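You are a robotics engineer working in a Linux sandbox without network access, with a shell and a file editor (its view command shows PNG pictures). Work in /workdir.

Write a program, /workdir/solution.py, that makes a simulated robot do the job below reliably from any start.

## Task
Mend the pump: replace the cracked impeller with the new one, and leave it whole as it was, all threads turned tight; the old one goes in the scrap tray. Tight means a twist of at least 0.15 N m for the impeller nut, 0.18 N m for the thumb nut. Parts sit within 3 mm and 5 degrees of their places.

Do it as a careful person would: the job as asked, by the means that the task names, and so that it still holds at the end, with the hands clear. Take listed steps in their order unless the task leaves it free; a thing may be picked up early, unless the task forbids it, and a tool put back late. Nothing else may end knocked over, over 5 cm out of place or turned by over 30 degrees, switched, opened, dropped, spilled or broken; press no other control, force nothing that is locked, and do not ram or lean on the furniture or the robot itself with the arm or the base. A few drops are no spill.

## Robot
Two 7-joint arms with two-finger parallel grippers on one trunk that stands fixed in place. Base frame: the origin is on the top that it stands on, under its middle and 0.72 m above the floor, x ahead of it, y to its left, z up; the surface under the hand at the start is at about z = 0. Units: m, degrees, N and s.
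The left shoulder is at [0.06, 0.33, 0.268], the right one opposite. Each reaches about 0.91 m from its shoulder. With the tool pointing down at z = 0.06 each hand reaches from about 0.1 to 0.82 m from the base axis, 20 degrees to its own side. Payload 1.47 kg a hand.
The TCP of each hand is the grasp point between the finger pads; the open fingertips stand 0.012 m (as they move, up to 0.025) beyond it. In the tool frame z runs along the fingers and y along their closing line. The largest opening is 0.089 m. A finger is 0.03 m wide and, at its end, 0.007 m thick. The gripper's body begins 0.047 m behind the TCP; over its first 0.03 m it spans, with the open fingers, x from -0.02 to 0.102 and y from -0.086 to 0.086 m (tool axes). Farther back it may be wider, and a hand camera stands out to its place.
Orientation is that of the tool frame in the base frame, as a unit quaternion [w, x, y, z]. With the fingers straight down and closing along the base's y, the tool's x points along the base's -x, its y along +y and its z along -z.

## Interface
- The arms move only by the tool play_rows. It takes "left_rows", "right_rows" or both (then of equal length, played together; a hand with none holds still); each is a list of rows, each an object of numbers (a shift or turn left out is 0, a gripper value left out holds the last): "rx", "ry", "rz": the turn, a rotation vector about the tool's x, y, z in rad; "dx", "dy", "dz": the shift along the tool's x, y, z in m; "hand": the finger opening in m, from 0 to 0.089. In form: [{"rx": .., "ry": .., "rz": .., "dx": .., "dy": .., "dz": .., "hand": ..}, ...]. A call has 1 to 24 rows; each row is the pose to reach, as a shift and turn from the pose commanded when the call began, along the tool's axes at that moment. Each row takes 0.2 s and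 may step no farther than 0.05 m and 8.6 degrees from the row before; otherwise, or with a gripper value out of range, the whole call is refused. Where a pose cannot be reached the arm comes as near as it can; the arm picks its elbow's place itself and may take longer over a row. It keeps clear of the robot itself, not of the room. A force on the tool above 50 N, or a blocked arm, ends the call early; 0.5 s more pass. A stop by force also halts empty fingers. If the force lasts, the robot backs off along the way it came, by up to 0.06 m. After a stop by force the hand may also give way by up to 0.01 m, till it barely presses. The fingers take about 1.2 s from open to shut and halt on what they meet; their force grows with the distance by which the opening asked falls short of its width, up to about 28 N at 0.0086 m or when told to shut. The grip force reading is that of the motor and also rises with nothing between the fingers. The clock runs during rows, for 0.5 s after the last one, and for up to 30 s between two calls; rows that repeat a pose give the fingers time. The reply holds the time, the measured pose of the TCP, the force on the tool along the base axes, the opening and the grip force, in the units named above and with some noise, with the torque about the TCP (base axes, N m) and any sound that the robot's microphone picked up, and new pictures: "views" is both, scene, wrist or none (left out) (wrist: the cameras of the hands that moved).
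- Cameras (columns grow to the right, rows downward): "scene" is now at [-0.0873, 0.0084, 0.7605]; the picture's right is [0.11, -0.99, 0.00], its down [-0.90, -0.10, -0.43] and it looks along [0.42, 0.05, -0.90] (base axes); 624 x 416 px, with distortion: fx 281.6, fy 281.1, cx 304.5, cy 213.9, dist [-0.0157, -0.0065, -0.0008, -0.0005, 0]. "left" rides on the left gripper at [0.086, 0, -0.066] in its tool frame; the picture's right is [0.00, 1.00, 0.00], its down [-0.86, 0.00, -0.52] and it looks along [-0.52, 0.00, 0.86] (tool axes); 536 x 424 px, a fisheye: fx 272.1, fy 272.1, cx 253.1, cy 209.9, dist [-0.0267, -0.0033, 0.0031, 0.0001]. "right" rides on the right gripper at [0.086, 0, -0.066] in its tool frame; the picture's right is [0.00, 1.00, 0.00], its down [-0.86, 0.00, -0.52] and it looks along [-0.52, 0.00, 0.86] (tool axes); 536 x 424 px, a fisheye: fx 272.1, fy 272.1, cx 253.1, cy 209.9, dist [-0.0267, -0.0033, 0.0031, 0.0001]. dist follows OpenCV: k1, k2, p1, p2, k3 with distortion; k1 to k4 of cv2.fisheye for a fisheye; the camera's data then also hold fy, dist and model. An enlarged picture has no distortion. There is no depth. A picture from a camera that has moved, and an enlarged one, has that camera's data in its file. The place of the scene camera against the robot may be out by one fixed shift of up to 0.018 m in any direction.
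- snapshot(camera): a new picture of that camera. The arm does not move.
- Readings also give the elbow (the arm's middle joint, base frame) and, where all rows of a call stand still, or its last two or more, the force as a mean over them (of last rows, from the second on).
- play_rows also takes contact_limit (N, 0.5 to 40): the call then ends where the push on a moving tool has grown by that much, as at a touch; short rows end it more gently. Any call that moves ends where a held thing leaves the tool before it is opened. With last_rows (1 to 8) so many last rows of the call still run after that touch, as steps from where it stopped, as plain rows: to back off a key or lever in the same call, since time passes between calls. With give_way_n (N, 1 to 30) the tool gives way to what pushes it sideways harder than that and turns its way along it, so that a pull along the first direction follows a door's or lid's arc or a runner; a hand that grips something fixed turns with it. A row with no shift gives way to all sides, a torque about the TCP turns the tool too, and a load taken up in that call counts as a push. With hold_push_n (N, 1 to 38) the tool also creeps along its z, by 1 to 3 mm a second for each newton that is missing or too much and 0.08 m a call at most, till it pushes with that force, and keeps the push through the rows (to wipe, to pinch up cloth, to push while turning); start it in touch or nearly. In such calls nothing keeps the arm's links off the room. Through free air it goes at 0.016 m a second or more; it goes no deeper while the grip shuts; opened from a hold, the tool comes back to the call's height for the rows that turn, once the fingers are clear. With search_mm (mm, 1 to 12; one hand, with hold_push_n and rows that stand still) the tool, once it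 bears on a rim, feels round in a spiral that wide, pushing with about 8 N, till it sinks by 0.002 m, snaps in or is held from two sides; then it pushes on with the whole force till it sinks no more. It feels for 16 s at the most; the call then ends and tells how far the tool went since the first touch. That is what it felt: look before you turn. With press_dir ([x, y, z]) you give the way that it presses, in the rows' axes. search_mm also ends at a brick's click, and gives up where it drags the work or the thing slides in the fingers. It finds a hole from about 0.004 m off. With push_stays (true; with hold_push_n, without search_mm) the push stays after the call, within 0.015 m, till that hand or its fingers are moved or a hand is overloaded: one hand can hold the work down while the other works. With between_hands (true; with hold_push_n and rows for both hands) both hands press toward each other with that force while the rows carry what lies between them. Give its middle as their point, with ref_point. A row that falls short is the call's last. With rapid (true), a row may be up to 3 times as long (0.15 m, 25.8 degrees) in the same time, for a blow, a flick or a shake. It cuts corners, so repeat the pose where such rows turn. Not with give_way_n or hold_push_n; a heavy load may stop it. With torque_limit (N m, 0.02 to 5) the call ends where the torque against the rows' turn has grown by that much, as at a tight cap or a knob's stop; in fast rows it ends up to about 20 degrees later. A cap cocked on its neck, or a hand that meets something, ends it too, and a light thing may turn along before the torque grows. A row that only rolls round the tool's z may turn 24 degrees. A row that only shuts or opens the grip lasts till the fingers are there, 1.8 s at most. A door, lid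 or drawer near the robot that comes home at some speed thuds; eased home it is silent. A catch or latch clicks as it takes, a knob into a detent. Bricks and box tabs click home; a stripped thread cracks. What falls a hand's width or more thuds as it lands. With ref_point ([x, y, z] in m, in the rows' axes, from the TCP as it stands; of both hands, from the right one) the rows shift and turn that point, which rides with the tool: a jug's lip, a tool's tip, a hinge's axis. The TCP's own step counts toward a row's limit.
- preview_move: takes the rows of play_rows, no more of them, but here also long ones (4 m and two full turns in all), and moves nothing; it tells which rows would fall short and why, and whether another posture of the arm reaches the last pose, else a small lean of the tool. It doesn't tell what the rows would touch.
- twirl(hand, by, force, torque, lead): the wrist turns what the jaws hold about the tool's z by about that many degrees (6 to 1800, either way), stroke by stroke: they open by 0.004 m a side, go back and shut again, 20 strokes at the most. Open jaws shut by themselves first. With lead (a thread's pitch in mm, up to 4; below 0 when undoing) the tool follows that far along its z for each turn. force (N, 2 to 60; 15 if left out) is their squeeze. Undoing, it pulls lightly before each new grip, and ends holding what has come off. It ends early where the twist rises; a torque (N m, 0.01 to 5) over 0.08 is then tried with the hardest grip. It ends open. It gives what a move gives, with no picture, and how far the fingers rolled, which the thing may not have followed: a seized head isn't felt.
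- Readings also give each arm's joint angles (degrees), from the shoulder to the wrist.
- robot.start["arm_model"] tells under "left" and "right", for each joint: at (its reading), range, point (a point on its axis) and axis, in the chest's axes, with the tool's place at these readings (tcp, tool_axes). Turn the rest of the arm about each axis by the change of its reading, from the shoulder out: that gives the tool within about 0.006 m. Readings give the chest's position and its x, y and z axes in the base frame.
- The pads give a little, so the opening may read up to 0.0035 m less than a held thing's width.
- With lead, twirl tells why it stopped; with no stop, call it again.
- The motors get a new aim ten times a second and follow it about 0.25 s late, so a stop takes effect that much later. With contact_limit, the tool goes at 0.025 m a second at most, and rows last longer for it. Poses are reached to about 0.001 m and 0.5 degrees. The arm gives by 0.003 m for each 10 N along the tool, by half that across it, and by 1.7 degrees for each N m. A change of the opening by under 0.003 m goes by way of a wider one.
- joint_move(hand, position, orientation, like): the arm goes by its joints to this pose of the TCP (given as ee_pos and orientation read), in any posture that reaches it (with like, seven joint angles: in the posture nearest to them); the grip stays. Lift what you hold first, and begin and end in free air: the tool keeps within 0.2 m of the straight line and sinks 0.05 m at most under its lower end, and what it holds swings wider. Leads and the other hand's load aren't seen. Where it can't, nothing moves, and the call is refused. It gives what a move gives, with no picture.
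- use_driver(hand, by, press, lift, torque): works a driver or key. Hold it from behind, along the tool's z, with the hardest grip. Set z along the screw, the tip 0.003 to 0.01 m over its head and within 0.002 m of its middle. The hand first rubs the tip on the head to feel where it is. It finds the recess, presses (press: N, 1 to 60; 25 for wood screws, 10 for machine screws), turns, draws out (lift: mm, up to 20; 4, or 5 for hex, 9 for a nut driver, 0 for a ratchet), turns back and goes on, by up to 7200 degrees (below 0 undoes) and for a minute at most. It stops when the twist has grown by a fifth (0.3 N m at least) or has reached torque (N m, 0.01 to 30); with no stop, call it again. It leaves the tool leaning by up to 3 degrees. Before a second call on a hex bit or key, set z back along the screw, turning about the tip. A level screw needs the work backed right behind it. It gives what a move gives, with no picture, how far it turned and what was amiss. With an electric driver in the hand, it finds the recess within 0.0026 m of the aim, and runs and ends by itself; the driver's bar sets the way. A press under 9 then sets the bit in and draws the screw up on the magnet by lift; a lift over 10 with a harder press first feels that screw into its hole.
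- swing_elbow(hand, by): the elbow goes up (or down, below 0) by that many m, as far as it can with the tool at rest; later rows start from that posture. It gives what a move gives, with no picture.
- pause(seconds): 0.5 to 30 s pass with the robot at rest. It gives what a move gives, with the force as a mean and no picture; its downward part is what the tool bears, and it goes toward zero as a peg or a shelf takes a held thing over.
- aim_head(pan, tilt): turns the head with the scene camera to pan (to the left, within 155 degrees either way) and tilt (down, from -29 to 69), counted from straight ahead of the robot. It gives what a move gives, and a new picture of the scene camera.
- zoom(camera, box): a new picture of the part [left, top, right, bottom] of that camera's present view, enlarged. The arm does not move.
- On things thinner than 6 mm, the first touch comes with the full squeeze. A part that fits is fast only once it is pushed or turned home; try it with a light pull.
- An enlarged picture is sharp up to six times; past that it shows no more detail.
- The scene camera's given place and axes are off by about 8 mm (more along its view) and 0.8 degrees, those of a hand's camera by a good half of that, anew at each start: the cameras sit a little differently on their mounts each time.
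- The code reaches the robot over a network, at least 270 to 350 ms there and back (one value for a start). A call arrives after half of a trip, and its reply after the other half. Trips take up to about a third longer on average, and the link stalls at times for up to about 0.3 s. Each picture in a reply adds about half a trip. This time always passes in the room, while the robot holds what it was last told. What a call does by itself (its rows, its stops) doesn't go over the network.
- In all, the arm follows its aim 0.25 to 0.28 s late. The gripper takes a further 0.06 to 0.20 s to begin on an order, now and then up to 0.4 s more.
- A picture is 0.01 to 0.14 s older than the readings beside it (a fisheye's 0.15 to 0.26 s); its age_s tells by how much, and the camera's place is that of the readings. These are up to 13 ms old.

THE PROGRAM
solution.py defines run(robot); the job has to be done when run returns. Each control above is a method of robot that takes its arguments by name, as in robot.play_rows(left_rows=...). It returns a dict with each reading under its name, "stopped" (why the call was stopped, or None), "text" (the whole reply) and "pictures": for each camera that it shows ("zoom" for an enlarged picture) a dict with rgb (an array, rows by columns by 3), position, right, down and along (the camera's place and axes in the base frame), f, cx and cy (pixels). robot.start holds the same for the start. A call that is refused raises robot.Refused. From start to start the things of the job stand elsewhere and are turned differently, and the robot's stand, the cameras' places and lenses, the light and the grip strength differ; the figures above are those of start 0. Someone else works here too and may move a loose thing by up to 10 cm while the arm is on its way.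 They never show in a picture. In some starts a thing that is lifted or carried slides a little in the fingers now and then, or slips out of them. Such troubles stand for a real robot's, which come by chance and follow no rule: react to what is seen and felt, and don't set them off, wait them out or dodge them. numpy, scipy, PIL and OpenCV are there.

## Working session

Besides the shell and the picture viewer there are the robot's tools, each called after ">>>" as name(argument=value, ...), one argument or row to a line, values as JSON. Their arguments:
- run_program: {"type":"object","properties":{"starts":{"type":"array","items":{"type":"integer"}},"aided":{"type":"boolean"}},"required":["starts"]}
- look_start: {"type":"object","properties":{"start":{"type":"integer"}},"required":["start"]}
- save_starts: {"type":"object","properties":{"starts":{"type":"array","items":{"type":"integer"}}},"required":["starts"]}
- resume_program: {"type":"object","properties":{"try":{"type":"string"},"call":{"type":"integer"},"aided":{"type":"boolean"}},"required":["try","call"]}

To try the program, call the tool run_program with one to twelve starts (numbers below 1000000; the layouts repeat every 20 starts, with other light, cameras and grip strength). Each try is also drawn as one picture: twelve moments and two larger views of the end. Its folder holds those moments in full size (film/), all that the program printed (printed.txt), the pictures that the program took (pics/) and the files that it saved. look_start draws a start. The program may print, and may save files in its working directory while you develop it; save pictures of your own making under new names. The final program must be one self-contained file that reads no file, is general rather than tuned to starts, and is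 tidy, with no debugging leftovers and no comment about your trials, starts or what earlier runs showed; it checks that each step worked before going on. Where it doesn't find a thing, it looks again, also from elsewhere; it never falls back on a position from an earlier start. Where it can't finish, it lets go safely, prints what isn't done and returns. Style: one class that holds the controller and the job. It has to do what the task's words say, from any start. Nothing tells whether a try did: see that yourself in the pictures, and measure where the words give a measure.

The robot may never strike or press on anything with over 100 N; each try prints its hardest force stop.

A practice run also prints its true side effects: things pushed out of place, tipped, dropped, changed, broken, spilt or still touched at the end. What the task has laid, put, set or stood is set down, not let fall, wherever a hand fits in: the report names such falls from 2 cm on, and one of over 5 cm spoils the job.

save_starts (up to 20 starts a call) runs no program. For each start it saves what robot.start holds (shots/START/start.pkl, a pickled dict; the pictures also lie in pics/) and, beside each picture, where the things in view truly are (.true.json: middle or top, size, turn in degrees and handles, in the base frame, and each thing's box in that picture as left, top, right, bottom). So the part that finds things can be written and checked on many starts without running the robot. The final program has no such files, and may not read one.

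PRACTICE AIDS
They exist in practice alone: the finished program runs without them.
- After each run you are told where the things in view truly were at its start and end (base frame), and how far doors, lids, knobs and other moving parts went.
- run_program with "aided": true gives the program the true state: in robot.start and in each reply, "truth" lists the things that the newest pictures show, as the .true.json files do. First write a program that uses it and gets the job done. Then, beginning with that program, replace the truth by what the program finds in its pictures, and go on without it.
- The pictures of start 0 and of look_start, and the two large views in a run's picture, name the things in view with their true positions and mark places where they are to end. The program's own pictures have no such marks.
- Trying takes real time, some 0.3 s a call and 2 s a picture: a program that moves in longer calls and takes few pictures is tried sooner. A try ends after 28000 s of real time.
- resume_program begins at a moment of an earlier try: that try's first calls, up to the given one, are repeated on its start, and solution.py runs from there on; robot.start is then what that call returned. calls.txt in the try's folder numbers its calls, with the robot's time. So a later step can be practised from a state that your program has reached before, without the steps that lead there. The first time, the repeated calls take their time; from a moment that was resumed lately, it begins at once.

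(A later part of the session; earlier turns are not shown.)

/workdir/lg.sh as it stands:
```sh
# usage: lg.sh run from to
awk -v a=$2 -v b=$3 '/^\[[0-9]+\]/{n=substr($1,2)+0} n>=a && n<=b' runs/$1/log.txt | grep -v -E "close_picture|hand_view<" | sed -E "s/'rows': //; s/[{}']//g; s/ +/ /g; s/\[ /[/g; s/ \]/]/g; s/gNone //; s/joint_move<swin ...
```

```bash
cd /workdir && bash lg.sh 014_start3 373 420 130; echo ...; bash lg.sh 014_start3 690 728 130; grep -m3 "torque g" runs/014_start3/log.txt | cut -c150-400
```

```text
[373] 729 feel<tighten<screw_on r [275.3 148. 138.3] yaw 111 F [0.1,-0.2,-0.2] Tz 0.0 gap 35.6 
[374] 731 tighten<screw_on 1 g0 [0. 0. 0. -0.] r [276. 148.2 138.3] yaw 111 F [2.1,1.9,0.1] Tz -0.02 gap 24.8 
[375] 732 tighten<screw_on 1 [0. 0. 0. -5.] r [276. 148.2 138.3] yaw 106 F [1.1,0.3,0.4] Tz 0.07 gap 24.8 
[376] 733 tighten<screw_on 1 [0. 0. 0. -3.] r [276. 148.3 138.3] yaw 103 F [1.5,-1.9,0.7] Tz 0.05 gap 24.8 
[377] 734 tighten<screw_on 1 [0. 0. 0. -3.] r [276. 148.3 138.3] yaw 100 F [1.6,0.0,1.4] Tz 0.12 gap 24.8 
[378] 735 tighten<screw_on 1 [0. 0. 0. -3.] r [276. 148.3 138.3] yaw 97 F [2.3,0.3,-0.2] Tz 0.14 gap 24.8 
[379] 736 tighten<screw_on 1 [0. 0. 0. -3.] r [276. 148.3 138.3] yaw 94 F [1.4,-0.4,0.8] Tz 0.13 gap 24.8 
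[380] 737 tighten<screw_on 1 [0. 0. 0. -3.] r [276. 148.3 138.3] yaw 91 F [0.2,-0.2,0.3] Tz 0.1 gap 24.8 
[381] 738 tighten<screw_on 1 [0. 0. 0. -3.] r [275.9 148.3 138.3] yaw 88 F [3.2,0.2,0.1] Tz 0.16 gap 24.8 
[382] 739 tighten<screw_on 1 [0. 0. 0. -3.] r [275.8 148.3 138.3] yaw 85 F [2.5,-0.5,0.4] Tz 0.26 gap 24.8 
[383] 741 feel<tighten<screw_on r [275.9 148.3 138.2] yaw 85 F [2.7,0.7,0.1] Tz 0.12 gap 24.8 
[384] 742 feel<tighten<screw_on r [275.9 148.2 138.2] yaw 85 F [2.9,1.0,-0.9] Tz 0.06 gap 24.8 
[385] 744 feel<tighten<screw_on r [275.9 148.2 138.2] yaw 85 F [3.3,1.1,0.8] Tz 0.04 gap 24.8 
[386] 745 tighten<screw_on 1 [0. 0. 0. -3.] r [275.8 148.2 138.3] yaw 82 F [3.5,1.0,0.3] Tz 0.21 gap 24.8 
[387] 746 tighten<screw_on 1 [0. 0. 0. -3.] r [275.7 147.8 138.3] yaw 79 F [2.4,2.6,-0.7] Tz 0.21 gap 24.8 
[388] 748 tighten<screw_on 1 [0. 0. 0. -3.] r [275.5 147.6 138.5] yaw 76 F [0.4,-0.7,-2.0] Tz 0.16 gap 24.8 
[389] 749 tighten<screw_on 1 [0. 0. 0. -3.] r [275.6 148.1 138.3] yaw 73 F [2.4,-1.3,-4.2] Tz 0.14 gap 24.8 
[390] 750 tighten<screw_on 1 [0. 0. 0. -3.] r [275.7 148.5 138.3] yaw 70 F [3.3,-0.9,-2.7] Tz 0.15 gap 24.2 
[391] 751 tighten<screw_on 1 [0. 0. 0. -3.] r [275.5 148.1 138.4] yaw 67 F [1.7,-0.5,-1.8] Tz 0.17 gap 24.2 
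[392] 752 tighten<screw_on 1 [0. 0. 0. -3.] r [275.6 148.1 138.5] yaw 64 F [1.8,1.9,-2.7] Tz 0.26 gap 23.9 
[393] 753 feel<tighten<screw_on r [275.6 148.1 138.5] yaw 64 F [0.8,4.0,-1.8] Tz 0.21 gap 23.9 
[394] 755 feel<tighten<screw_on r [275.6 148.1 138.5] yaw 64 F [1.2,2.7,-0.9] Tz 0.02 gap 23.9 
[395] 756 feel<tighten<screw_on r [275.6 148.1 138.6] yaw 64 F [0.0,2.8,-2.5] Tz 0.11 gap 23.9 
[396] 757 tighten<screw_on 1 [0. 0. 0. -3.] r [275.6 148.1 138.6] yaw 61 F [-0.3,0.3,-1.3] Tz 0.3 gap 24.4 
[397] 759 feel<tighten<screw_on r [275.6 148.1 138.6] yaw 61 F [-0.1,-0.3,-0.5] Tz 0.09 gap 24.4 
[398] 760 feel<tighten<screw_on r [275.6 148.1 138.7] yaw 61 F [-0.1,-0.9,0.9] Tz 0.12 gap 24.4 
[399] 762 feel<tighten<screw_on r [275.6 148.1 138.7] yaw 61 F [0.4,1.2,-2.2] Tz -0.09 gap 24.4 
[400] 763 tighten<screw_on 1 [0. 0. 0. -5.] r [275.5 148. 138.7] yaw 56 F [-0.3,0.4,-1.0] Tz 0.39 gap 24.4 
[401] 764 feel<tighten<screw_on r [275.5 148. 138.7] yaw 56 F [-0.2,1.3,-0.9] Tz 0.26 gap 24.4 
[402] 766 feel<tighten<screw_on r [275.5 148. 138.7] yaw 56 F [-0.6,-0.6,-1.2] Tz 0.19 gap 24.4 
[403] 767 feel<tighten<screw_on r [275.5 148.1 138.7] yaw 56 F [-0.3,-1.3,0.2] Tz 0.11 gap 24.4 
[404] 768 tighten<screw_on 1 [0. 0. 0. -3.] r [275.5 148.1 138.8] yaw 53 F [0.7,-0.1,-1.0] Tz 0.45 gap 24.4 
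[405] 769 feel<tighten<screw_on r [275.5 148. 138.8] yaw 53 F [-0.4,-1.0,-0.7] Tz 0.23 gap 24.4 
[406] 771 feel<tighten<screw_on r [275.5 148.1 138.8] yaw 53 F [0.9,0.3,-1.1] Tz 0.04 gap 24.4 
[407] 772 feel<tighten<screw_on r [275.5 148.1 138.8] yaw 53 F [-0.2,0.1,-0.3] Tz -0.05 gap 24.4 
[408] 773 tighten<screw_on 1 [0. 0. 0. -3.] r [275.5 148.1 138.8] yaw 51 F [1.4,0.9,-0.5] Tz 0.4 gap 24.6 
[409] 775 feel<tighten<screw_on r [275.5 148.3 139.] yaw 50 F [-0.3,0.3,-0.5] Tz 0.13 gap 24.6 
[410] 776 feel<tighten<screw_on r [275.5 148.3 139.] yaw 50 F [0.8,-0.4,-0.6] Tz -0.02 gap 24.6 
[411] 778 feel<tighten<screw_on r [275.5 148.3 139.] yaw 50 F [-0.5,-0.1,-0.7] Tz 0.2 gap 24.6 
[412] 779 tighten<screw_on 1 [0. 0. 0. -3.] r [275.4 148.2 139.] yaw 48 F [0.7,0.1,-0.2] Tz 0.38 gap 24.6 
[413] 780 feel<tighten<screw_on r [275.4 148.2 139.] yaw 47 F [1.5,1.4,-2.4] Tz 0.14 gap 24.6 
[414] 782 feel<tighten<screw_on r [275.4 148.2 139.1] yaw 47 F [1.5,0.1,-2.2] Tz 0.17 gap 24.6 
[415] 783 feel<tighten<screw_on r [275.4 148.2 139.1] yaw 47 F [0.3,0.1,-1.8] Tz 0.02 gap 24.6 
[416] 785 tighten<screw_on 1 g0.036000000000000004 [0. 0. 0. -0.] r [275.4 148.1 138.7] yaw 47 F [0.1,-1.1,-0.5] Tz -0.01 gap 35.9
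[417] 786 screw_on<install 1 g0.036000000000000004 [0. 0. 0. -0.] r [275.4 148.2 138.9] yaw 47 F [-0.3,-0.1,0.1] Tz -0.02 gap 35.9
[418] 789 screw_on<install 8 [0. 0. 0. 169.] r [276.1 148.1 138.5] yaw -144 F [0.0,0.4,0.6] Tz -0.02 gap 35.9 
[419] 790 screw_on<install TL: 0.08,15 g0.02 [0. 0. 0.7 -300.] r [275.4 148. 138.2] yaw -145 F [0.1,1.1,-0.6] Tz -0.12 gap 24.9 st
[420] 792 tighten<screw_on 1 g0.036000000000000004 [0. 0. 0. -0.] r [275.3 148. 138.2] yaw -145 F [-1.0,-0.1,-0.2] Tz -0.01 gap 35
...
[690] 1165 feel<tighten<screw_on r [275.1 148.3 137.9] yaw 111 F [0.5,-1.1,-0.5] Tz -0.01 gap 36.3 
[691] 1166 feel<tighten<screw_on r [275.1 148.3 137.9] yaw 111 F [0.1,0.2,-0.1] Tz 0.01 gap 36.3 
[692] 1168 tighten<screw_on 1 g0 [0. 0. 0. -0.] r [275.7 148.5 138.] yaw 111 F [1.9,0.6,-0.3] Tz -0.11 gap 24.5 
[693] 1169 tighten<screw_on 1 [0. 0. 0. -5.] r [275.6 148.9 138.] yaw 106 F [1.3,2.8,-0.5] Tz 0.25 gap 24.0 
[694] 1171 feel<tighten<screw_on r [275.6 148.9 138.] yaw 106 F [0.5,1.7,0.2] Tz 0.05 gap 24.0 
[695] 1172 feel<tighten<screw_on r [275.6 148.8 137.9] yaw 106 F [3.1,2.4,0.2] Tz 0.06 gap 24.0 
[696] 1173 feel<tighten<screw_on r [275.6 148.8 137.9] yaw 106 F [0.9,3.1,-0.3] Tz 0.03 gap 24.0 
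[697] 1174 tighten<screw_on 1 [0. 0. 0. -5.] r [275.7 148.7 137.8] yaw 102 F [1.5,-1.3,0.2] Tz 0.39 gap 24.8 
[698] 1176 feel<tighten<screw_on r [275.7 148.7 137.8] yaw 101 F [1.5,-2.7,1.3] Tz 0.04 gap 24.8 
[699] 1177 feel<tighten<screw_on r [275.7 148.7 137.8] yaw 101 F [-0.1,-2.1,-0.4] Tz 0.18 gap 24.8 
[700] 1179 feel<tighten<screw_on r [275.7 148.7 137.8] yaw 101 F [0.4,-3.3,1.2] Tz 0.1 gap 24.8 
[701] 1181 tighten<screw_on 1 [0. 0. 0. -3.] r [275.7 149. 137.9] yaw 98 F [2.6,4.2,-3.0] Tz 0.27 gap 24.6 
[702] 1182 feel<tighten<screw_on r [275.6 149. 137.9] yaw 98 F [2.4,4.3,-2.5] Tz 0.15 gap 24.6 
[703] 1184 feel<tighten<screw_on r [275.6 149. 137.9] yaw 98 F [1.4,4.0,-2.9] Tz 0.21 gap 24.6 
[704] 1185 feel<tighten<screw_on r [275.6 149. 137.9] yaw 98 F [2.0,3.5,-2.7] Tz 0.1 gap 24.6 
[705] 1186 tighten<screw_on 1 [0. 0. 0. -3.] r [275.7 148.5 137.9] yaw 95 F [1.8,3.5,0.0] Tz 0.29 gap 24.6 
[706] 1187 feel<tighten<screw_on r [275.7 148.5 137.9] yaw 95 F [-0.1,2.8,-0.6] Tz 0.22 gap 24.6 
[707] 1189 feel<tighten<screw_on r [275.7 148.5 138.] yaw 95 F [0.9,3.0,-0.2] Tz -0.05 gap 24.6 
[708] 1190 feel<tighten<screw_on r [275.7 148.5 138.] yaw 95 F [1.7,3.4,0.8] Tz 0.02 gap 24.6 
[709] 1191 tighten<screw_on 1 [0. 0. 0. -5.] r [276. 147.6 138.1] yaw 90 F [1.6,1.0,-0.4] Tz 0.22 gap 24.6 
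[710] 1192 tighten<screw_on 1 [0. 0. 0. -3.] r [275.9 147.4 138.1] yaw 87 F [2.6,0.6,0.3] Tz 0.23 gap 24.6 
[711] 1194 feel<tighten<screw_on r [275.9 147.4 138.2] yaw 87 F [3.2,1.6,0.4] Tz 0.16 gap 24.6 
[712] 1195 feel<tighten<screw_on r [275.8 147.4 138.2] yaw 87 F [1.9,1.9,-0.3] Tz 0.09 gap 24.6 
[713] 1197 feel<tighten<screw_on r [275.8 147.4 138.2] yaw 87 F [3.4,-0.2,-0.2] Tz -0.12 gap 24.6 
[714] 1198 tighten<screw_on 1 [0. 0. 0. -5.] r [275.7 147.3 138.3] yaw 82 F [2.0,1.1,0.1] Tz 0.15 gap 24.6 
[715] 1199 tighten<screw_on 1 [0. 0. 0. -3.] r [275.7 147.3 138.4] yaw 79 F [0.6,0.7,0.5] Tz 0.07 gap 24.3 
[716] 1200 tighten<screw_on 1 [0. 0. 0. -3.] r [275.6 147.2 138.4] yaw 76 F [0.9,0.0,0.2] Tz 0.21 gap 23.7 
[717] 1201 tighten<screw_on 1 [0. 0. 0. -3.] r [275.7 147.8 138.5] yaw 73 F [-0.9,-1.2,-0.3] Tz 0.32 gap 24.3 
[718] 1202 feel<tighten<screw_on r [275.7 147.8 138.5] yaw 73 F [-1.0,-2.5,0.1] Tz 0.02 gap 24.3 
[719] 1204 feel<tighten<screw_on r [275.7 147.8 138.5] yaw 73 F [1.3,-1.8,-0.8] Tz 0.06 gap 24.3 
[720] 1205 feel<tighten<screw_on r [275.7 147.9 138.4] yaw 73 F [0.1,-2.1,0.9] Tz 0.2 gap 24.3 
[721] 1206 tighten<screw_on 1 [0. 0. 0. -3.] r [275.5 148.2 138.2] yaw 71 F [1.5,0.2,-0.5] Tz 0.48 gap 24.3 
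[722] 1208 feel<tighten<screw_on r [275.5 148.2 138.2] yaw 70 F [0.3,2.1,-0.7] Tz 0.35 gap 24.3 
[723] 1209 feel<tighten<screw_on r [275.5 148.2 138.2] yaw 70 F [-1.0,-0.4,-0.1] Tz 0.3 gap 24.3 
[724] 1211 feel<tighten<screw_on r [275.5 148.2 138.2] yaw 70 F [-0.1,0.9,-1.2] Tz 0.27 gap 24.3 
[725] 1213 tighten<screw_on 1 g0.036000000000000004 [0. 0. 0. -0.] r [275.5 148.2 138.1] yaw 69 F [-0.4,0.3,0.5] Tz -0.04 gap 35.4
The impeller nut is tight at 0.30 N m
[726] 1214 back_off<install 1 g0.045 [0. 0. 0. -0.] r [275.5 148.2 138.1] yaw 69 F [0.6,-0.5,-0.1] Tz -0.02 gap 44.8 
[727] 1216 lift<back_off 4 [0. 0. -70. 0.] r [276. 148. 208.5] yaw 69 F [0.6,-0.5,0.4] Tz 0.0 gap 44.8 
 FIT 27 cap nut at [275.4 148.4 111.6] d [0.2 0. 1.6] [44.8 0. 0.] q 0.93
Done: fit the impeller nut
STEP fit the guard call 728
] Tz 0.01 gap 24.1 stopped in row 6 (right hand): the torque grew by the amount asked; the commanded pose is now the measured one ['stopped in row 6 (right hand): the torque grew by the amount asked; the commanded pose is now the measured one']
-0.6] Tz -0.12 gap 24.9 stopped in row 3 (right hand): the torque grew by the amount asked; the commanded pose is now the measured one ['stopped in row 3 (right hand): the torque grew by the amount asked; the commanded pose is now the measured one']
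 0.7] Tz -0.02 gap 24.5 stopped in row 3 (right hand): the torque grew by the amount asked; the commanded pose is now the measured one ['stopped in row 3 (right hand): the torque grew by the amount asked; the commanded pose is now the measured one']
```

```bash
cd /workdir && grep -i -E "sound|thud|click|crack " runs/014_start*/log.txt | cut -c1-250 | head; bash lg.sh 014_start3 738 790 130; echo ...; bash lg.sh 014_start3 800 896 130 | grep -v "feel<" | awk '{print $1,$3,$(NF-10),$(NF-9), $0}' | sed -E 's/.*(\[[0-9]+\]) [0-9]+ ([a-zA-Z_]+).* (g0[.0-9]{0,4} )?.*r \[(.*)\] yaw ([-0-9]+).*Tz ([-.0-9]+) gap ([.0-9]+)(.*)/\1 \2 \4 yaw \5 T \6 g \7 \8/' | head -70
```

```text
runs/014_start0/log.txt:[327] 646 joint_move<swing_to<travel  r [250.4  19.7 308.4] yaw 14 F [-0.3, -0.5, 0.4] Tz 0.04 gap 0.3 q [ 59 -15   1 119   0  76  47] stopped (right hand): the held thing left the tool; the commanded pose is now the measured 
[738] 1232 centre<grasp 1 [0.6 0.3 0. 0.] r [359.3 -187.3 94.9] yaw 70 F [0.6,-1.2,0.1] Tz -0.02 gap 38.5 
[739] 1234 grasp<pick_up 1 g0 [0. 0. 0. -0.] r [359.3 -187.4 94.9] yaw 70 F [0.9,0.9,-0.5] Tz 0.0 gap 24.3 
[740] 1236 lift<take 6 [0. 0. -30. 0.] r [358.8 -187.9 124.3] yaw 70 F [0.1,-0.1,-0.9] Tz -0.01 gap 24.3 
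[741] 1237 JM<travel r [359.1 -187.6 194.6] yaw 70 F [0.1,-0.4,-1.4] Tz 0.0 gap 24.3 q [24 -25 0 146 0 58 -44] 
[742] 1240 JM<travel r [274.3 148.7 273.7] yaw 45 F [0.2,-0.7,-0.7] Tz 0.0 gap 24.3 q [65 9 0 98 0 72 21] 
 FIT 29 guard at [273.6 148.2 179.6] d [-0.7 -0.5 -0.1] [45. 0. 0.] q 0.70
[744] 1241 line_up<slide_on 1 [0. 0. 0. -0.2] r [275.8 148.6 273.7] yaw 44 F [0.1,-0.1,-0.9] Tz 0.02 gap 24.3 
[745] 1243 centre<slide_on 5 [0.7 0.1 80. 0.] r [277.2 149.2 195.4] yaw 44 F [0.2,0.4,-0.2] Tz -0.01 gap 24.3 
[746] 1244 centre<slide_on 1 [-0.9 -0.5 0. 0.] r [276. 149. 196.2] yaw 44 F [-0.4,-0.1,0.0] Tz 0.02 gap 24.3 
[747] 1246 feel<slide_on<install r [276.1 148.9 196.1] yaw 44 F [0.8,-0.4,-1.2] Tz 0.01 gap 24.3 
[748] 1249 lift<lower CL: 8,11 [0. 0. 32. 0.] r [275. 148.7 167.8] yaw 44 F [2.0,1.3,-0.2] Tz 0.08 gap 24.3 stopped in row 11 (rig
[749] 1250 check_hold<lift r [275. 148.7 167.8] yaw 44 F [1.6,1.9,-0.6] Tz 0.05 gap 24.3 
[750] 1252 lift<slide_on 1 [0. 0. -1. 0.] r [275. 148.7 168.] yaw 44 F [1.5,1.3,-1.8] Tz 0.0 gap 24.3 
[751] 1253 slide_on<install 1 g0.039 [0. 0. 0. -0.] r [275.2 148.7 169.1] yaw 44 F [0.4,0.3,-0.5] Tz -0.02 gap 38.7 
[752] 1254 back_off<install 1 g0.045 [0. 0. 0. -0.] r [275.1 148.7 169.] yaw 44 F [0.1,-0.1,0.3] Tz 0.0 gap 44.9 
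[753] 1256 lift<back_off 3 [0. 0. -40. 0.] r [275. 148.8 208.5] yaw 44 F [0.7,-0.1,0.4] Tz 0.04 gap 44.9 
 FIT 30 guard at [274.1 148.6 73.5] d [-1. 0.1 0.5] [44.8 0. 0.] q 0.58
Done: fit the guard
STEP fit the near thumb nut call 754
[755] 1258 visit<pick_up 1 g0.07 [0. 0. 0. -0.] r [275. 148.9 208.6] yaw 44 F [-0.4,0.1,0.0] Tz 0.02 gap 69.9 
[756] 1260 JM<travel r [160. -29.4 156.5] yaw 44 F [0.9,0.0,-0.3] Tz -0.04 gap 69.9 q [69 -25 2 153 1 51 26] 
[757] 1262 JM<travel r [160.2 -29.7 87.5] yaw 1 F [0.4,0.6,-1.0] Tz 0.01 gap 69.9 q [72 -14 0 158 0 36 69] 
 FIT 31 thumb nut at [160.4 -29.7 0.2] d [-0. -0. 0.2] [-192.2 0. 0.] q 0.92
[759] 1264 grasp<pick_up 1 g0.043 [0. 0. 0. -0.] r [160.2 -29.9 87.5] yaw 2 F [0.1,0.2,-0.6] Tz 0.02 gap 42.6 
[760] 1265 centre<grasp 2 [-0.1 -0. 35. 0.] r [160.1 -28.5 52.7] yaw 2 F [-0.1,-0.3,0.6] Tz 0.0 gap 42.6 
[761] 1266 centre<grasp 1 [0.1 0.8 0. 0.] r [160.3 -29.4 52.6] yaw 2 F [0.1,0.0,-0.5] Tz 0.0 gap 42.6 
[762] 1269 lift<lower CL: 5,9 [0. 0. 25. 0.] r [160. -30.3 26.6] yaw 2 F [0.8,-0.4,-0.6] Tz 0.0 gap 42.6 
[763] 1270 centre<grasp 1 [-0.1 -0.8 0. 0.] r [160. -29.2 26.6] yaw 2 F [0.8,1.1,0.1] Tz -0.01 gap 42.6 
[764] 1272 grasp<pick_up 1 g0 [0. 0. 0. -0.] r [160. -29.2 26.6] yaw 2 F [0.9,-0.3,0.3] Tz -0.01 gap 27.3 
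[765] 1274 lift<take 6 [0. 0. -30. 0.] r [160.8 -29.9 56.6] yaw 1 F [-0.6,-0.3,-0.7] Tz -0.02 gap 27.3 
[766] 1275 JM<travel r [160.5 -29.2 157.6] yaw 1 F [-0.4,-0.6,-0.9] Tz -0.02 gap 27.3 q [69 -25 1 153 0 51 69] 
[767] 1278 JM<travel r [230.6 104.3 209.6] yaw 68 F [-0.8,0.0,-0.1] Tz -0.02 gap 27.3 q [68 0 0 119 0 60 0] 
[768] 1278 turn_range<screw_on<install 17 [0. 0. 43. -160.] [every row is in reach]
[769] 1278 turn_range<screw_on<install 17 [0. 0. 43. 160.] [every row is in reach]
[770] 1281 screw_on<install 7 [0. 0. 0. 150.] r [230.7 103.9 209.8] yaw -142 F [0.7,0.5,-0.9] Tz 0.05 gap 27.3 
 FIT 32 thumb nut at [229. 103.3 183.8] d [-1.7 -0.6 1.] [24.9 0. 0.] q 0.84
[772] 1283 centre<screw_on 2 [-0.5 -0.6 27. 0.] r [230.6 103.7 184.2] yaw -142 F [0.2,0.4,-0.2] Tz -0.02 gap 27.3 
[773] 1284 feel<screw_on<install r [230.6 103.6 184.] yaw -142 F [-0.2,-0.6,-0.8] Tz 0.03 gap 27.3 
[774] 1286 lift<lower CL: 4,5 [0. 0. 13. 0.] r [232. 104.5 174.3] yaw -142 F [1.1,0.2,1.1] Tz -0.01 gap 27.3 stopped in row 5 (rig
[775] 1287 check_hold<lift r [232. 104.4 174.3] yaw -142 F [2.7,-0.1,-0.2] Tz 0.07 gap 27.3 
[776] 1288 lift<screw_on 1 [0. 0. 1. 0.] r [232. 104.5 174.3] yaw -142 F [0.5,-1.2,1.8] Tz 0.0 gap 27.3 
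[777] 1292 screw_on<install TL: 0.1,14 [0. 0. 1. -300.] r [231.1 104.5 173.1] yaw -82 F [-0.9,2.0,-0.7] Tz 0.01 gap 27.3 
[778] 1293 lift<on_thread 1 [0. 0. -2. 0.] r [231.1 104.5 173.1] yaw -82 F [-1.4,3.8,-3.3] Tz 0.03 gap 27.3 
[779] 1294 feel<on_thread<screw_on r [231.1 104.5 173.1] yaw -82 F [-2.4,3.9,-3.7] Tz 0.0 gap 27.3 
[780] 1296 lift<on_thread 1 [0. 0. 2. 0.] r [231.1 104.5 173.1] yaw -82 F [-2.0,5.5,-0.8] Tz 0.04 gap 27.3 
[781] 1298 screw_on<install 2 g0.039 [-0.3 0.7 0. 0.] r [229.9 104.6 172.] yaw -81 F [-0.4,-0.5,0.5] Tz 0.04 gap 39.2 
[782] 1301 screw_on<install 14 [0. 0. 0. 300.] r [229.8 104.7 172.3] yaw -141 F [0.3,-0.4,-0.5] Tz 0.01 gap 39.2 
[783] 1306 screw_on<install TL: 0.08,15 g0.023 [0. 0. 1. -300.] r [231.1 103.5 171.5] yaw -82 F [3.6,1.8,0.9] Tz 0.03 gap 27.7 
[784] 1307 screw_on<install 1 g0.039 [0. 0. 0. -0.] r [230.5 103.1 171.] yaw -82 F [-0.3,0.4,-0.8] Tz -0.04 gap 38.3 
[785] 1311 screw_on<install 14 [0. 0. 0. 300.] r [230.4 104.9 170.4] yaw -141 F [-0.2,0.3,0.2] Tz 0.01 gap 38.3 
[786] 1315 screw_on<install TL: 0.08,15 g0.023 [0. 0. 1. -300.] r [231.4 104. 169.6] yaw -82 F [0.2,-2.7,0.2] Tz 0.03 gap 27.1 
[787] 1316 screw_on<install 1 g0.039 [0. 0. 0. -0.] r [230.4 104.9 170.1] yaw -81 F [0.0,-0.2,0.6] Tz 0.0 gap 38.3 
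[788] 1320 screw_on<install 14 [0. 0. 0. 300.] r [230.8 103.8 170.8] yaw -141 F [1.0,-0.7,0.4] Tz -0.02 gap 38.3 
[789] 1324 screw_on<install TL: 0.08,15 g0.023 [0. 0. 1. -300.] r [231.2 103.1 169.6] yaw -82 F [3.1,-2.6,0.7] Tz 0.02 gap 27.2 
[790] 1326 screw_on<install 1 g0.039 [0. 0. 0. -0.] r [229.8 104.3 170.4] yaw -81 F [-0.7,-0.4,-0.2] Tz 0.0 gap 38.5 
...
[800] screw_on 230.8 103.7 167. yaw -141 T 0.0 g 38.3  
[801] screw_on 230.4 104.2 167.1 yaw 153 T 0.01 g 27.3  st
[802] tighten 231.1 103.7 167. yaw 153 T 0.01 g 38.5  
[803] JM 230.3 104.3 167.5 yaw 114 T -0.03 g 38.5  q [62 3 6 123 0 53 -44] 
[807] tighten 230.9 104.3 167.5 yaw 114 T -0.03 g 27.5  
[808] tighten 231. 104.3 167.5 yaw 109 T 0.2 g 27.5  
[809] tighten 230.9 104.4 167.5 yaw 106 T 0.22 g 27.5  
[810] tighten 230.9 104.6 167.3 yaw 103 T 0.25 g 27.5  
[811] tighten 230.8 104.7 167.1 yaw 100 T 0.25 g 28.2  
[812] tighten 231. 104.4 167. yaw 97 T 0.24 g 28.2  
[813] tighten 231.3 104.9 166.7 yaw 94 T 0.21 g 28.2  
[814] tighten 231.3 104.4 166.6 yaw 91 T 0.15 g 27.7  
[815] tighten 231.3 104.4 166.6 yaw 88 T 0.16 g 27.7  
[816] tighten 231.3 104.5 166.6 yaw 85 T 0.18 g 27.3  
[817] tighten 231.1 104. 166.9 yaw 82 T 0.3 g 26.7  
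[821] tighten 231. 103.7 166.9 yaw 79 T 0.31 g 26.7  
[825] tighten 231. 103.5 166.9 yaw 76 T 0.36 g 27.0  
[829] tighten 231. 103.4 166.9 yaw 73 T 0.36 g 27.0  
[833] tighten 231.1 103.9 166.9 yaw 70 T 0.39 g 27.8  
[837] tighten 230.9 103.4 166.9 yaw 67 T 0.31 g 27.8  
[841] tighten 231. 103.7 166.8 yaw 64 T 0.33 g 27.8  
[845] tighten 230.7 103.1 166.8 yaw 61 T 0.26 g 27.8  
[849] tighten 230.9 103.7 166.8 yaw 56 T 0.19 g 27.8  
[850] tighten 231.3 104. 166.8 yaw 53 T 0.14 g 27.4  
[851] tighten 231.4 104.2 166.8 yaw 50 T 0.08 g 27.4  
[852] tighten 230.3 105.5 168.1 yaw 49 T -0.02 g 39.0  
[853] screw_on 230.3 105.4 167.9 yaw 49 T -0.03 g 39.0  
[854] screw_on 229.8 103.6 166.6 yaw -141 T 0.03 g 39.0  
[855] screw_on 230.9 103.6 167. yaw -144 T -0.01 g 27. 
[856] tighten 231. 103.9 167.2 yaw -144 T 0.01 g 38.9  
[857] JM 231. 103.8 166.7 yaw 113 T 0.0 g 38.9  q [55 3 13 123 0 53 -44] 
[861] tighten 231.2 103.9 166.7 yaw 114 T 0.01 g 27.5  
[862] tighten 230.9 104.3 166.8 yaw 109 T 0.06 g 27.3  
[863] tighten 231. 103.9 166.9 yaw 104 T 0.31 g 26.9  
[867] tighten 231. 104.3 166.9 yaw 101 T 0.44 g 27.2  
[871] tighten 231.1 103.8 166.9 yaw 96 T 0.29 g 27.6  
[875] tighten 231.3 103.7 166.7 yaw 93 T 0.26 g 27.6  
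[876] tighten 231.2 103.9 166.7 yaw 90 T 0.23 g 28.1  
[877] tighten 231.3 103.9 166.7 yaw 87 T 0.24 g 28.1  
[878] tighten 231.2 103.5 166.7 yaw 84 T 0.21 g 27.5  
[879] tighten 230.8 102.7 166.7 yaw 81 T 0.13 g 27.5  
[880] tighten 231.1 103.6 166.8 yaw 78 T 0.06 g 27.2  
[881] tighten 231.4 104.3 166.7 yaw 73 T 0.31 g 26.4  
[885] tighten 231.4 104.4 166.8 yaw 70 T 0.48 g 26.9  
[889] tighten 231.5 104.6 166.9 yaw 68 T 0.43 g 27.5  
[893] tighten 230.6 104.5 167.9 yaw 67 T -0.04 g 39.1  
The thumb The near thumb nut is tight at 0.28 N m The The near thumb nut is tight at 0.28 N m
[894] back_off 230.5 104.2 167.4 yaw 67 T -0.01 g 45.1  
[895] lift 228.6 104.1 214.8 yaw 67 T 0.02 g 45.1  
FIT thumb 104.5 141.1]  FIT 33 thumb nut at [231. 104.5 141.1] d [0.6 0.5 1.1] [44.8 0. 0.] q 0.86awk: cmd. line:1: (FILENAME=- FNR=51) fatal: attempt to access field -4
```

```bash
cd /workdir && bash lg.sh 014_start0 178 197 200; echo ...; bash lg.sh 014_start0 314 370 170; bash lg.sh 014_start3 1296 1345 150
```

```text
[178] 359 grasp<take_off 1 g0.039 [0. 0. 0. -0.] r [170.7 113.9 219.9] yaw 45 F [0.1,-0.3,0.1] Tz 0.02 gap 38.8 
[179] 360 centre<grasp 2 [0. 0. 28. 0.] r [170.1 114. 192.6] yaw 45 F [-0.1,-0.3,-0.1] Tz 0.0 gap 38.8 
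[180] 363 lift<lower CL: 5,9 [0. 0. 25. 0.] r [170.7 113. 166.1] yaw 45 F [-0.3,0.4,0.4] Tz -0.01 gap 38.8 
[181] 364 grasp<take_off 1 g0 [0. 0. 0. -0.] r [170.6 113.3 166.4] yaw 45 F [-0.6,-0.2,-0.1] Tz 0.02 gap 24.1 
[182] 366 lift<take_off CL: 14,3 [0. 0. -10. 0.] r [170.5 113.5 177.2] yaw 45 F [1.4,0.5,-0.4] Tz 0.03 gap 24.1 
[183] 367 lift<take_off CL: 14,3 [0. 0. -10. 0.] r [170.4 114. 187.5] yaw 45 F [-0.5,0.3,-0.3] Tz 0.04 gap 24.1 
[184] 369 lift<take_off CL: 14,3 [0. 0. -10. 0.] r [170.5 114.1 196.6] yaw 45 F [0.4,1.1,-0.7] Tz 0.01 gap 24.1 
[185] 371 lift<take 6 [0. 0. -30. 0.] r [169.8 113.8 227.6] yaw 45 F [0.0,-1.2,-1.1] Tz -0.04 gap 24.1 
[186] 372 lift<back_off 4 [0. 0. -60. 0.] r [169.4 113.3 286.3] yaw 45 F [0.0,1.0,-1.0] Tz 0.01 gap 24.1 
[187] 376 JM<travel r [320.5 209.9 253.8] yaw 154 F [-0.3,0.1,-0.8] Tz -0.02 gap 24.1 q [64 25 0 79 0 75 -89] 
[188] 377 JM<travel r [319.8 209.9 154.6] yaw 154 F [0.7,-0.2,-0.6] Tz -0.02 gap 24.1 q [63 28 1 90 0 60 -89] 
[189] 381 lift<lower CL: 4,20 [0. 0. 66. 0.] r [319.8 209.7 115.6] yaw 154 F [-0.4,0.1,-0.1] Tz 0.0 gap 0.0 stopped in row 13 (right hand): the held thing left the tool; the commanded pose is now the 
[190] 382 check_hold<lift r [319.8 209.7 115.5] yaw 154 F [0.4,0.0,0.8] Tz 0.01 gap 0.0 
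Trouble in take off the guard: the guard is no longer between the fingers
[191] 384 back_off<attempt 1 g0.045 [0. 0. 0. -0.] r [319.7 209.7 115.4] yaw 154 F [0.7,-0.9,0.2] Tz 0.02 gap 45.4 
[192] 386 visit<remove 1 g0.07 [0. 0. 0. -0.] r [319.7 209.7 115.4] yaw 154 F [-0.5,-0.5,-0.1] Tz -0.02 gap 70.3 
[194] 390 JM<travel r [330.5 205.1 154.4] yaw -0 F [-0.3,0.0,0.3] Tz 0.01 gap 70.3 q [63 28 0 90 0 60 63] 
 FIT 17 guard at [321.1 210.5 0.4] d [-9.8 5.2 0.4] [-25.7 0. 0.] q 0.67
[196] 393 JM<travel r [321.3 210.7 154.1] yaw -26 F [0.1,-0.2,-0.2] Tz 0.01 gap 70.3 q [64 28 0 90 0 60 90] 
 FIT 18 guard at [321.1 210.3 0.3] d [0.2 -0.3 0.3] [-25.7 0. 0.] q 0.74
Done: take off the guard
STEP take off the impeller nut call 197
...
[314] 622 visit<pick_up 1 g0.07 [0. 0. 0. -0.] r [169.2 113.2 214.] yaw 89 F [-0.2,-0.5,0.0] Tz -0.01 gap 69.7 
[315] 623 JM<travel r [170.9 112.7 308.8] yaw 89 F [0.4,-0.6,0.8] Tz 0.01 gap 69.7 q [73 -4 2 108 0 75 -12] 
[316] 627 JM<travel r [279.5 -169.7 308.3] yaw -94 F [0.8,-0.4,0.3] Tz 0.01 gap 69.7 q [33 -41 2 138 1 82 128] 
[317] 629 JM<travel r [278.9 -169.6 88.6] yaw -94 F [-0.4,0.1,-0.8] Tz 0.0 gap 69.7 q [37 -25 -1 167 0 38 130] 
 FIT 26 cap nut at [280.1 -169.4 1.3] d [0.8 -0.3 1.3] [-189.8 0. 0.] q 0.72
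[319] 631 grasp<pick_up 1 g0.04 [0. 0. 0. -0.] r [279. -169.6 88.7] yaw -94 F [-0.5,0.1,-0.4] Tz -0.02 gap 39.7 
[320] 633 centre<grasp 2 [-0.5 -0.9 35. 0.] r [278.4 -168.7 53.1] yaw -94 F [-1.2,0.6,-0.8] Tz 0.01 gap 39.7 
[321] 634 centre<grasp 1 [-0.2 -1.2 0. 0.] r [280.4 -169. 53.4] yaw -94 F [0.8,-0.3,-0.6] Tz 0.0 gap 39.7 
[322] 636 lift<lower CL: 5,9 [0. 0. 25. 0.] r [280.7 -168.9 28.8] yaw -94 F [0.2,-0.1,0.2] Tz 0.02 gap 39.7 
[323] 637 centre<grasp 1 [0.2 1.2 0. 0.] r [280.6 -168.9 28.9] yaw -94 F [-0.2,0.4,0.4] Tz -0.01 gap 39.7 
[324] 639 grasp<pick_up 1 g0 [0. 0. 0. -0.] r [280.3 -169. 28.9] yaw -94 F [0.4,0.2,-0.3] Tz -0.02 gap 24.9 
[325] 641 lift<take 6 [0. 0. -30. 0.] r [279.9 -168.5 58.6] yaw -94 F [0.7,-0.1,0.0] Tz 0.02 gap 24.9 
[326] 643 JM<travel r [280.1 -169. 308.3] yaw -94 F [0.2,-0.1,-0.5] Tz -0.04 gap 24.9 q [34 -41 1 138 0 82 129] 
[327] 646 JM<travel r [250.4 19.7 308.4] yaw 14 F [-0.3,-0.5,0.4] Tz 0.04 gap 0.3 q [59 -15 1 119 0 76 47] stopped (right hand): the held thing left the tool; the command
[328] 648 check_hold<swing_to<travel r [250.7 19.5 308.4] yaw 13 F [0.3,-1.2,0.5] Tz 0.01 gap 0.3 
Trouble in fit the impeller nut: the impeller nut is no longer between the fingers
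[329] 650 back_off<attempt 1 g0.045 [0. 0. 0. -0.] r [250.6 19.5 308.3] yaw 13 F [1.0,-0.1,-0.2] Tz 0.01 gap 44.7 
[330] 651 visit<pick_up 1 g0.07 [0. 0. 0. -0.] r [250.6 19.5 308.3] yaw 13 F [-0.7,0.3,0.6] Tz -0.02 gap 69.3 
[332] 654 JM<travel r [304.3 -39.5 420.2] yaw 50 F [0.0,-0.3,0.4] Tz -0.04 gap 69.3 q [51 -16 -1 102 0 94 0] 
[333] 657 joint_raise_arms<use r [239.7 -115.6 985.1] yaw -2 F [0.2,0.8,-0.4] Tz 0.0 gap 69.3 q [47 1 4 6 -2 81 0] 
[334] 660 JM<use l [304. 39.3 419.6] yaw -50 F [0.1,-0.2,0.1] Tz 0.0 gap 88.7 q [48 -16 1 102 0 94 0] 
[336] 664 joint_raise_arms<use l [240.2 115.3 984.9] yaw 155 F [0.3,-0.5,0.0] Tz -0.01 gap 88.7 q [48 2 7 5 -5 82 0] 
[337] 666 JM<use r [303.8 -39.1 420.1] yaw 50 F [0.7,0.9,-0.2] Tz -0.01 gap 69.3 q [50 -16 0 102 0 94 0] 
[338] 670 joint_raise_arms<use r [240.5 -115.7 984.8] yaw -65 F [0.0,-0.8,0.3] Tz 0.0 gap 69.3 q [47 2 4 5 -2 82 0] 
[339] 673 JM<use l [303.9 38.9 419.5] yaw -50 F [0.4,0.6,0.5] Tz 0.01 gap 88.7 q [50 -16 0 102 0 94 0] 
[340] 676 joint_raise_arms<head_views l [240.3 115. 985.] yaw -70 F [0.1,0.3,-0.4] Tz 0.01 gap 88.7 q [47 1 4 6 -2 81 0] 
[341] 678 head_views<leads<visit pan: -50,tilt: 62 l [239.8 115.4 984.5] yaw -70 F [-1.1,0.3,-0.9] Tz 0.01 gap 88.7 
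[342] 681 head_views<leads<visit pan: 50,tilt: 62 l [239.8 115.4 984.5] yaw -25 F [0.2,0.1,0.0] Tz -0.01 gap 88.7 
[343] 683 head_views<leads<visit pan: 0,tilt: 62 l [239.8 115.4 984.5] yaw -70 F [0.6,-0.1,-0.2] Tz -0.01 gap 88.7 
[344] 686 JM<use r [304.3 -38.5 419.3] yaw 50 F [0.2,0.1,0.1] Tz -0.01 gap 69.3 q [49 -16 0 102 0 94 0] 
[345] 689 joint_raise_arms<use r [240.1 -115.4 984.5] yaw -65 F [0.2,0.5,-0.4] Tz -0.04 gap 69.3 q [47 2 6 5 -3 82 0] 
[346] 692 JM<use l [304.1 39.2 419.5] yaw -50 F [-0.7,0.4,0.1] Tz 0.01 gap 88.7 q [50 -16 0 102 0 94 0] 
[347] 695 joint_raise_arms<use l [239.9 115.1 985.] yaw 20 F [0.7,-0.8,0.1] Tz 0.0 gap 88.7 q [47 1 5 6 -2 81 0] 
[348] 698 JM<use r [304.3 -38.4 419.7] yaw 50 F [0.0,0.6,-0.7] Tz -0.03 gap 69.3 q [50 -16 0 102 0 93 0] 
[349] 702 joint_raise_arms<use r [239.8 -115.5 984.2] yaw -20 F [-0.4,-1.4,0.7] Tz 0.03 gap 69.3 q [47 2 3 5 0 82 0] 
[350] 704 JM<use l [303.8 39.4 419.7] yaw -50 F [-0.8,-0.7,0.9] Tz -0.01 gap 88.7 q [50 -16 0 102 0 93 0] 
[351] 708 joint_raise_arms<use l [240.2 113.9 984.4] yaw -7 F [0.2,-1.3,0.0] Tz 0.03 gap 88.7 q [47 1 4 6 -2 81 0] 
[352] 710 JM<use r [304.7 -39.1 419.9] yaw 50 F [1.0,-0.4,0.4] Tz 0.01 gap 69.3 q [50 -16 0 102 0 94 0] 
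[353] 714 joint_raise_arms<use r [240.3 -115.2 985.] yaw 180 F [0.4,0.0,-0.9] Tz -0.01 gap 69.3 q [47 1 4 6 -2 82 0] 
[354] 717 JM<use l [304. 39.3 419.7] yaw -50 F [0.2,0.2,0.4] Tz -0.02 gap 88.7 q [50 -16 0 102 0 94 0] 
[355] 721 joint_raise_arms<use l [240.6 114.5 984.7] yaw -25 F [-0.3,-0.4,0.5] Tz 0.0 gap 88.7 q [47 2 6 6 -3 81 0] 
[356] 724 JM<use r [304.7 -38.9 419.4] yaw 50 F [-0.6,-0.2,0.0] Tz 0.03 gap 69.3 q [48 -16 0 101 0 94 0] 
[357] 726 JM<travel r [290.9 -54.1 419.8] yaw 50 F [0.4,0.1,0.6] Tz 0.01 gap 69.3 q [48 -19 1 105 0 94 0] 
[359] 728 JM<travel r [304.1 -38.9 420.4] yaw 50 F [0.3,-0.7,-0.7] Tz -0.02 gap 69.3 q [48 -16 1 101 0 94 0] 
[360] 730 joint_raise_arms<use r [239.7 -115.3 985.5] yaw 25 F [0.1,-0.1,0.2] Tz -0.01 gap 69.3 q [46 1 7 7 -4 81 0] 
[361] 734 JM<use l [304.4 38.4 419.3] yaw -50 F [0.3,0.1,0.2] Tz 0.02 gap 88.7 q [50 -16 0 102 0 94 0] 
[362] 737 joint_raise_arms<use l [240.5 115.6 984.7] yaw 65 F [-0.2,-0.2,0.1] Tz -0.02 gap 88.7 q [47 2 4 5 -2 82 0] 
[363] 740 JM<use r [303.9 -39.4 420.1] yaw 50 F [-0.3,0.6,-0.9] Tz -0.01 gap 69.3 q [48 -16 1 101 0 94 0] 
[364] 743 JM<travel r [291.6 -53.8 420.6] yaw 170 F [0.5,1.0,0.3] Tz 0.02 gap 69.3 q [49 -20 0 105 0 94 -119] 
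[366] 747 JM<travel r [304.5 -38.4 420.4] yaw 50 F [-1.0,-0.1,-0.1] Tz 0.01 gap 69.3 q [50 -16 0 101 0 94 0] 
[367] 750 joint_raise_arms<use r [239.8 -115.2 985.4] yaw -38 F [0.2,0.2,-0.1] Tz 0.02 gap 69.3 q [48 1 4 6 -2 81 0] 
[368] 753 JM<use l [304.1 38.2 419.9] yaw -50 F [-0.3,0.4,0.3] Tz 0.01 gap 88.7 q [48 -16 0 102 0 94 0] 
[369] 756 joint_raise_arms<use l [239.8 115.1 984.7] yaw -25 F [0.0,1.3,-0.3] Tz -0.02 gap 88.7 q [46 1 6 7 -3 81 0] 
[370] 759 JM<use r [303.6 -38.3 419.6] yaw 50 F [-0.3,-0.1,-0.7] Tz 0.01 gap 69.3 q [49 -16 0 102 0 94 0] 
 FIT 36 thumb nut at [319.9 193.2 140.7] d [0.1 0.4 0.7] [44.8 0. 0.] q 0.87
Done: fit the far thumb nut
STEP put the cracked impeller in the scrap tray call 1296
[1297] 2078 visit<scrap 1 g0.07 [0. 0. 0. -0.] r [318.4 193. 217.2] yaw 50 F [-0.6,1.2,-0.1] Tz 0.0 gap 69.6 
[1298] 2080 JM<travel r [304.4 -39.7 419.6] yaw 50 F [0.1,-0.4,0.0] Tz -0.02 gap 69.6 q [52 -16 -1 102 0 94 0] 
[1299] 2083 joint_raise_arms<use r [239.7 -115.4 985.] yaw 25 F [-0.4,0.1,-0.2] Tz -0.03 gap 69.6 q [49 1 3 6 -2 81 0] 
[1300] 2086 JM<use l [304.1 39. 419.7] yaw -50 F [-1.2,-0.4,0.2] Tz -0.02 gap 89.0 q [50 -16 0 102 0 94 0] 
[1301] 2088 JM<travel l [445.9 112.7 334.9] yaw 9 F [0.8,-0.8,0.2] Tz 0.02 gap 89.0 q [35 -7 -6 107 0 80 38] 
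[1302] 2091 JM<travel l [556.1 404. 198.2] yaw 9 F [-0.3,0.0,0.1] Tz -0.03 gap 89.0 q [-6 7 -2 112 0 59 0] 
[1303] 2093 JM<travel l [555. 405.2 158.1] yaw 9 F [0.4,0.1,-1.1] Tz 0.0 gap 89.0 q [-6 10 -2 116 0 53 0] 
[1305] 2095 visit<pick_up 1 g0.07 [0. 0. 0. -0.] l [555.1 405.2 158.1] yaw 9 F [-0.2,0.2,0.2] Tz 0.0 gap 70.0 
[1306] 2096 JM<travel l [555.7 405.3 264.5] yaw 9 F [0.5,0.2,0.3] Tz 0.03 gap 70.0 q [-6 4 -2 105 0 69 0] 
[1307] 2099 JM<travel l [420.3 70.8 263.9] yaw -86 F [-0.6,-0.2,-1.2] Tz -0.01 gap 70.0 q [35 -6 0 118 0 68 -50] 
[1308] 2102 JM<travel l [419.9 69.5 103.9] yaw -86 F [-0.4,-0.1,0.0] Tz 0.01 gap 70.0 q [34 5 1 132 0 41 -49] 
 FIT 37 impeller at [420.3 75. -8.1] d [0.7 5.1 -8.1] [153.3 0. 0.] q 0.73
[1310] 2104 grasp<pick_up 1 g0.048 [0. 0. 0. -0.] l [420. 69.8 104.8] yaw -86 F [0.9,0.0,0.6] Tz 0.0 gap 47.9 
[1311] 2105 centre<grasp 2 [-0. -1. 35. 0.] l [420.5 69.2 68.3] yaw -86 F [0.2,-0.5,0.0] Tz -0.02 gap 47.9 
[1312] 2106 centre<grasp 1 [-0.5 -0.1 0. 0.] l [420.6 70.4 68.2] yaw -86 F [0.7,0.4,0.4] Tz 0.01 gap 47.9 
[1313] 2109 lift<lower CL: 5,9 [0. 0. 25. 0.] l [420.9 70.4 45.2] yaw -86 F [-0.6,-0.2,0.5] Tz -0.01 gap 47.9 
[1314] 2110 centre<grasp 1 [0.5 0.1 0. 0.] l [420.4 69.3 45.1] yaw -86 F [0.1,0.4,-0.5] Tz 0.02 gap 47.9 
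[1315] 2111 centre<grasp 1 [-0.5 -0.2 0. 0.] l [420.4 69.4 45.1] yaw -86 F [-0.2,-0.7,-0.4] Tz -0.01 gap 47.9 
[1316] 2112 grasp<pick_up 1 g0 [0. 0. 0. -0.] l [420.4 69.4 45.] yaw -86 F [-1.0,1.0,-0.1] Tz 0.0 gap 22.6 
[1317] 2114 lift<take 6 [0. 0. -30. 0.] l [420.6 71.2 74.4] yaw -86 F [-0.4,-0.5,-0.3] Tz 0.0 gap 22.6 
[1318] 2116 JM<travel l [421.3 70.1 264.5] yaw -86 F [0.8,-0.3,-0.8] Tz 0.02 gap 22.6 q [32 -5 2 117 0 68 -50] 
[1319] 2118 JM<travel l [551.6 407.3 264.1] yaw 9 F [0.1,-0.7,-0.1] Tz 0.03 gap 22.6 q [-7 4 -1 105 0 70 0] 
[1320] 2120 JM<travel l [551.5 406.4 158.2] yaw 9 F [0.2,-0.5,0.4] Tz -0.01 gap 22.6 q [-7 9 -1 117 0 53 0] 
[1322] 2121 set_down<scrap 1 [3.2 0.6 0. 0.] l [553.9 406.2 158.1] yaw 9 F [-0.6,-0.2,-0.1] Tz 0.01 gap 22.6 
[1323] 2127 lift<lower CL: 4,20 [0. 0. 116. 0.] l [554.1 405.8 49.] yaw 9 F [-0.2,0.3,0.9] Tz 0.01 gap 22.6 stopped in row 20 (left hand): the force o
[1324] 2128 check_hold<lift l [554.2 405.9 49.] yaw 9 F [-0.6,-0.1,1.1] Tz -0.01 gap 22.6 
[1325] 2129 lift<set_down 1 [0. 0. -0.5 0.] l [554.2 405.9 49.] yaw 9 F [-0.7,-0.5,-0.4] Tz 0.0 gap 22.6 
[1326] 2131 lift<set_down 4 g0.038 [0. 0. -60. 0.] l [553.6 407. 107.8] yaw 9 F [-0.7,-0.3,-0.2] Tz 0.03 gap 37.8 
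 FIT 38 impeller at [546.6 405.3 -4.8] d [-8. -1.1 -8.8] [247.6 0. 0.] q 0.74
[1328] 2134 visit<scrap 1 g0.07 [0. 0. 0. -0.] l [553.5 407.1 107.9] yaw 9 F [-0.7,0.2,-0.2] Tz 0.01 gap 69.7 
[1330] 2136 JM<travel l [554.6 406.1 250.6] yaw 9 F [0.4,0.1,0.8] Tz -0.02 gap 69.7 q [-7 4 -1 107 0 67 0] 
[1332] 2139 JM<travel l [303.4 38.7 421.] yaw -50 F [-0.1,-0.8,-0.2] Tz -0.03 gap 69.7 q [50 -16 0 102 0 94 0] 
[1333] 2142 joint_raise_arms<head_views l [239.9 114.5 985.] yaw 155 F [0.2,0.0,0.6] Tz 0.01 gap 69.7 q [49 2 5 5 -4 82 0] 
[1334] 2143 head_views<leads<visit pan: -50,tilt: 62 l [239.8 115.1 985.1] yaw 155 F [-0.1,-0.3,-0.1] Tz 0.01 gap 69.7 
[1335] 2146 head_views<leads<visit pan: 50,tilt: 62 l [239.8 115.1 985.1] yaw 155 F [-0.5,0.2,-0.6] Tz 0.01 gap 69.7 
[1336] 2148 head_views<leads<visit pan: 0,tilt: 62 l [239.8 115.1 985.1] yaw 155 F [-0.8,0.0,0.6] Tz -0.01 gap 69.7 
[1337] 2151 JM<use l [303.7 39.3 419.3] yaw -50 F [0.1,0.0,-0.6] Tz 0.02 gap 69.7 q [49 -16 0 102 0 94 0] 
[1338] 2154 joint_raise_arms<use l [239.8 115.3 985.6] yaw -25 F [-0.3,0.0,-0.2] Tz 0.0 gap 69.7 q [47 1 6 7 -3 81 0] 
[1339] 2157 JM<use r [303.7 -39.3 420.4] yaw 50 F [-0.9,-1.1,0.5] Tz -0.01 gap 69.6 q [50 -16 0 102 0 94 0] 
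[1340] 2158 JM<travel r [291.2 -53.8 419.7] yaw 50 F [0.3,-1.0,0.2] Tz -0.02 gap 69.6 q [50 -20 0 105 0 94 0] 
[1342] 2162 JM<travel r [291.8 -54.1 419.8] yaw 170 F [-1.3,0.2,-0.1] Tz -0.02 gap 69.6 q [51 -20 0 105 0 94 -119] 
[1344] 2166 JM<travel r [304.4 -39.2 420.3] yaw 50 F [0.4,0.2,0.1] Tz 0.0 gap 69.6 q [49 -16 0 101 0 94 0] 
[1345] 2169 joint_raise_arms<use r [239.9 -115.6 985.3] yaw -65 F [-1.3,-0.3,-1.0] Tz -0.01 gap 69.6 q [47 1 5 6 -3 81 0] 
```

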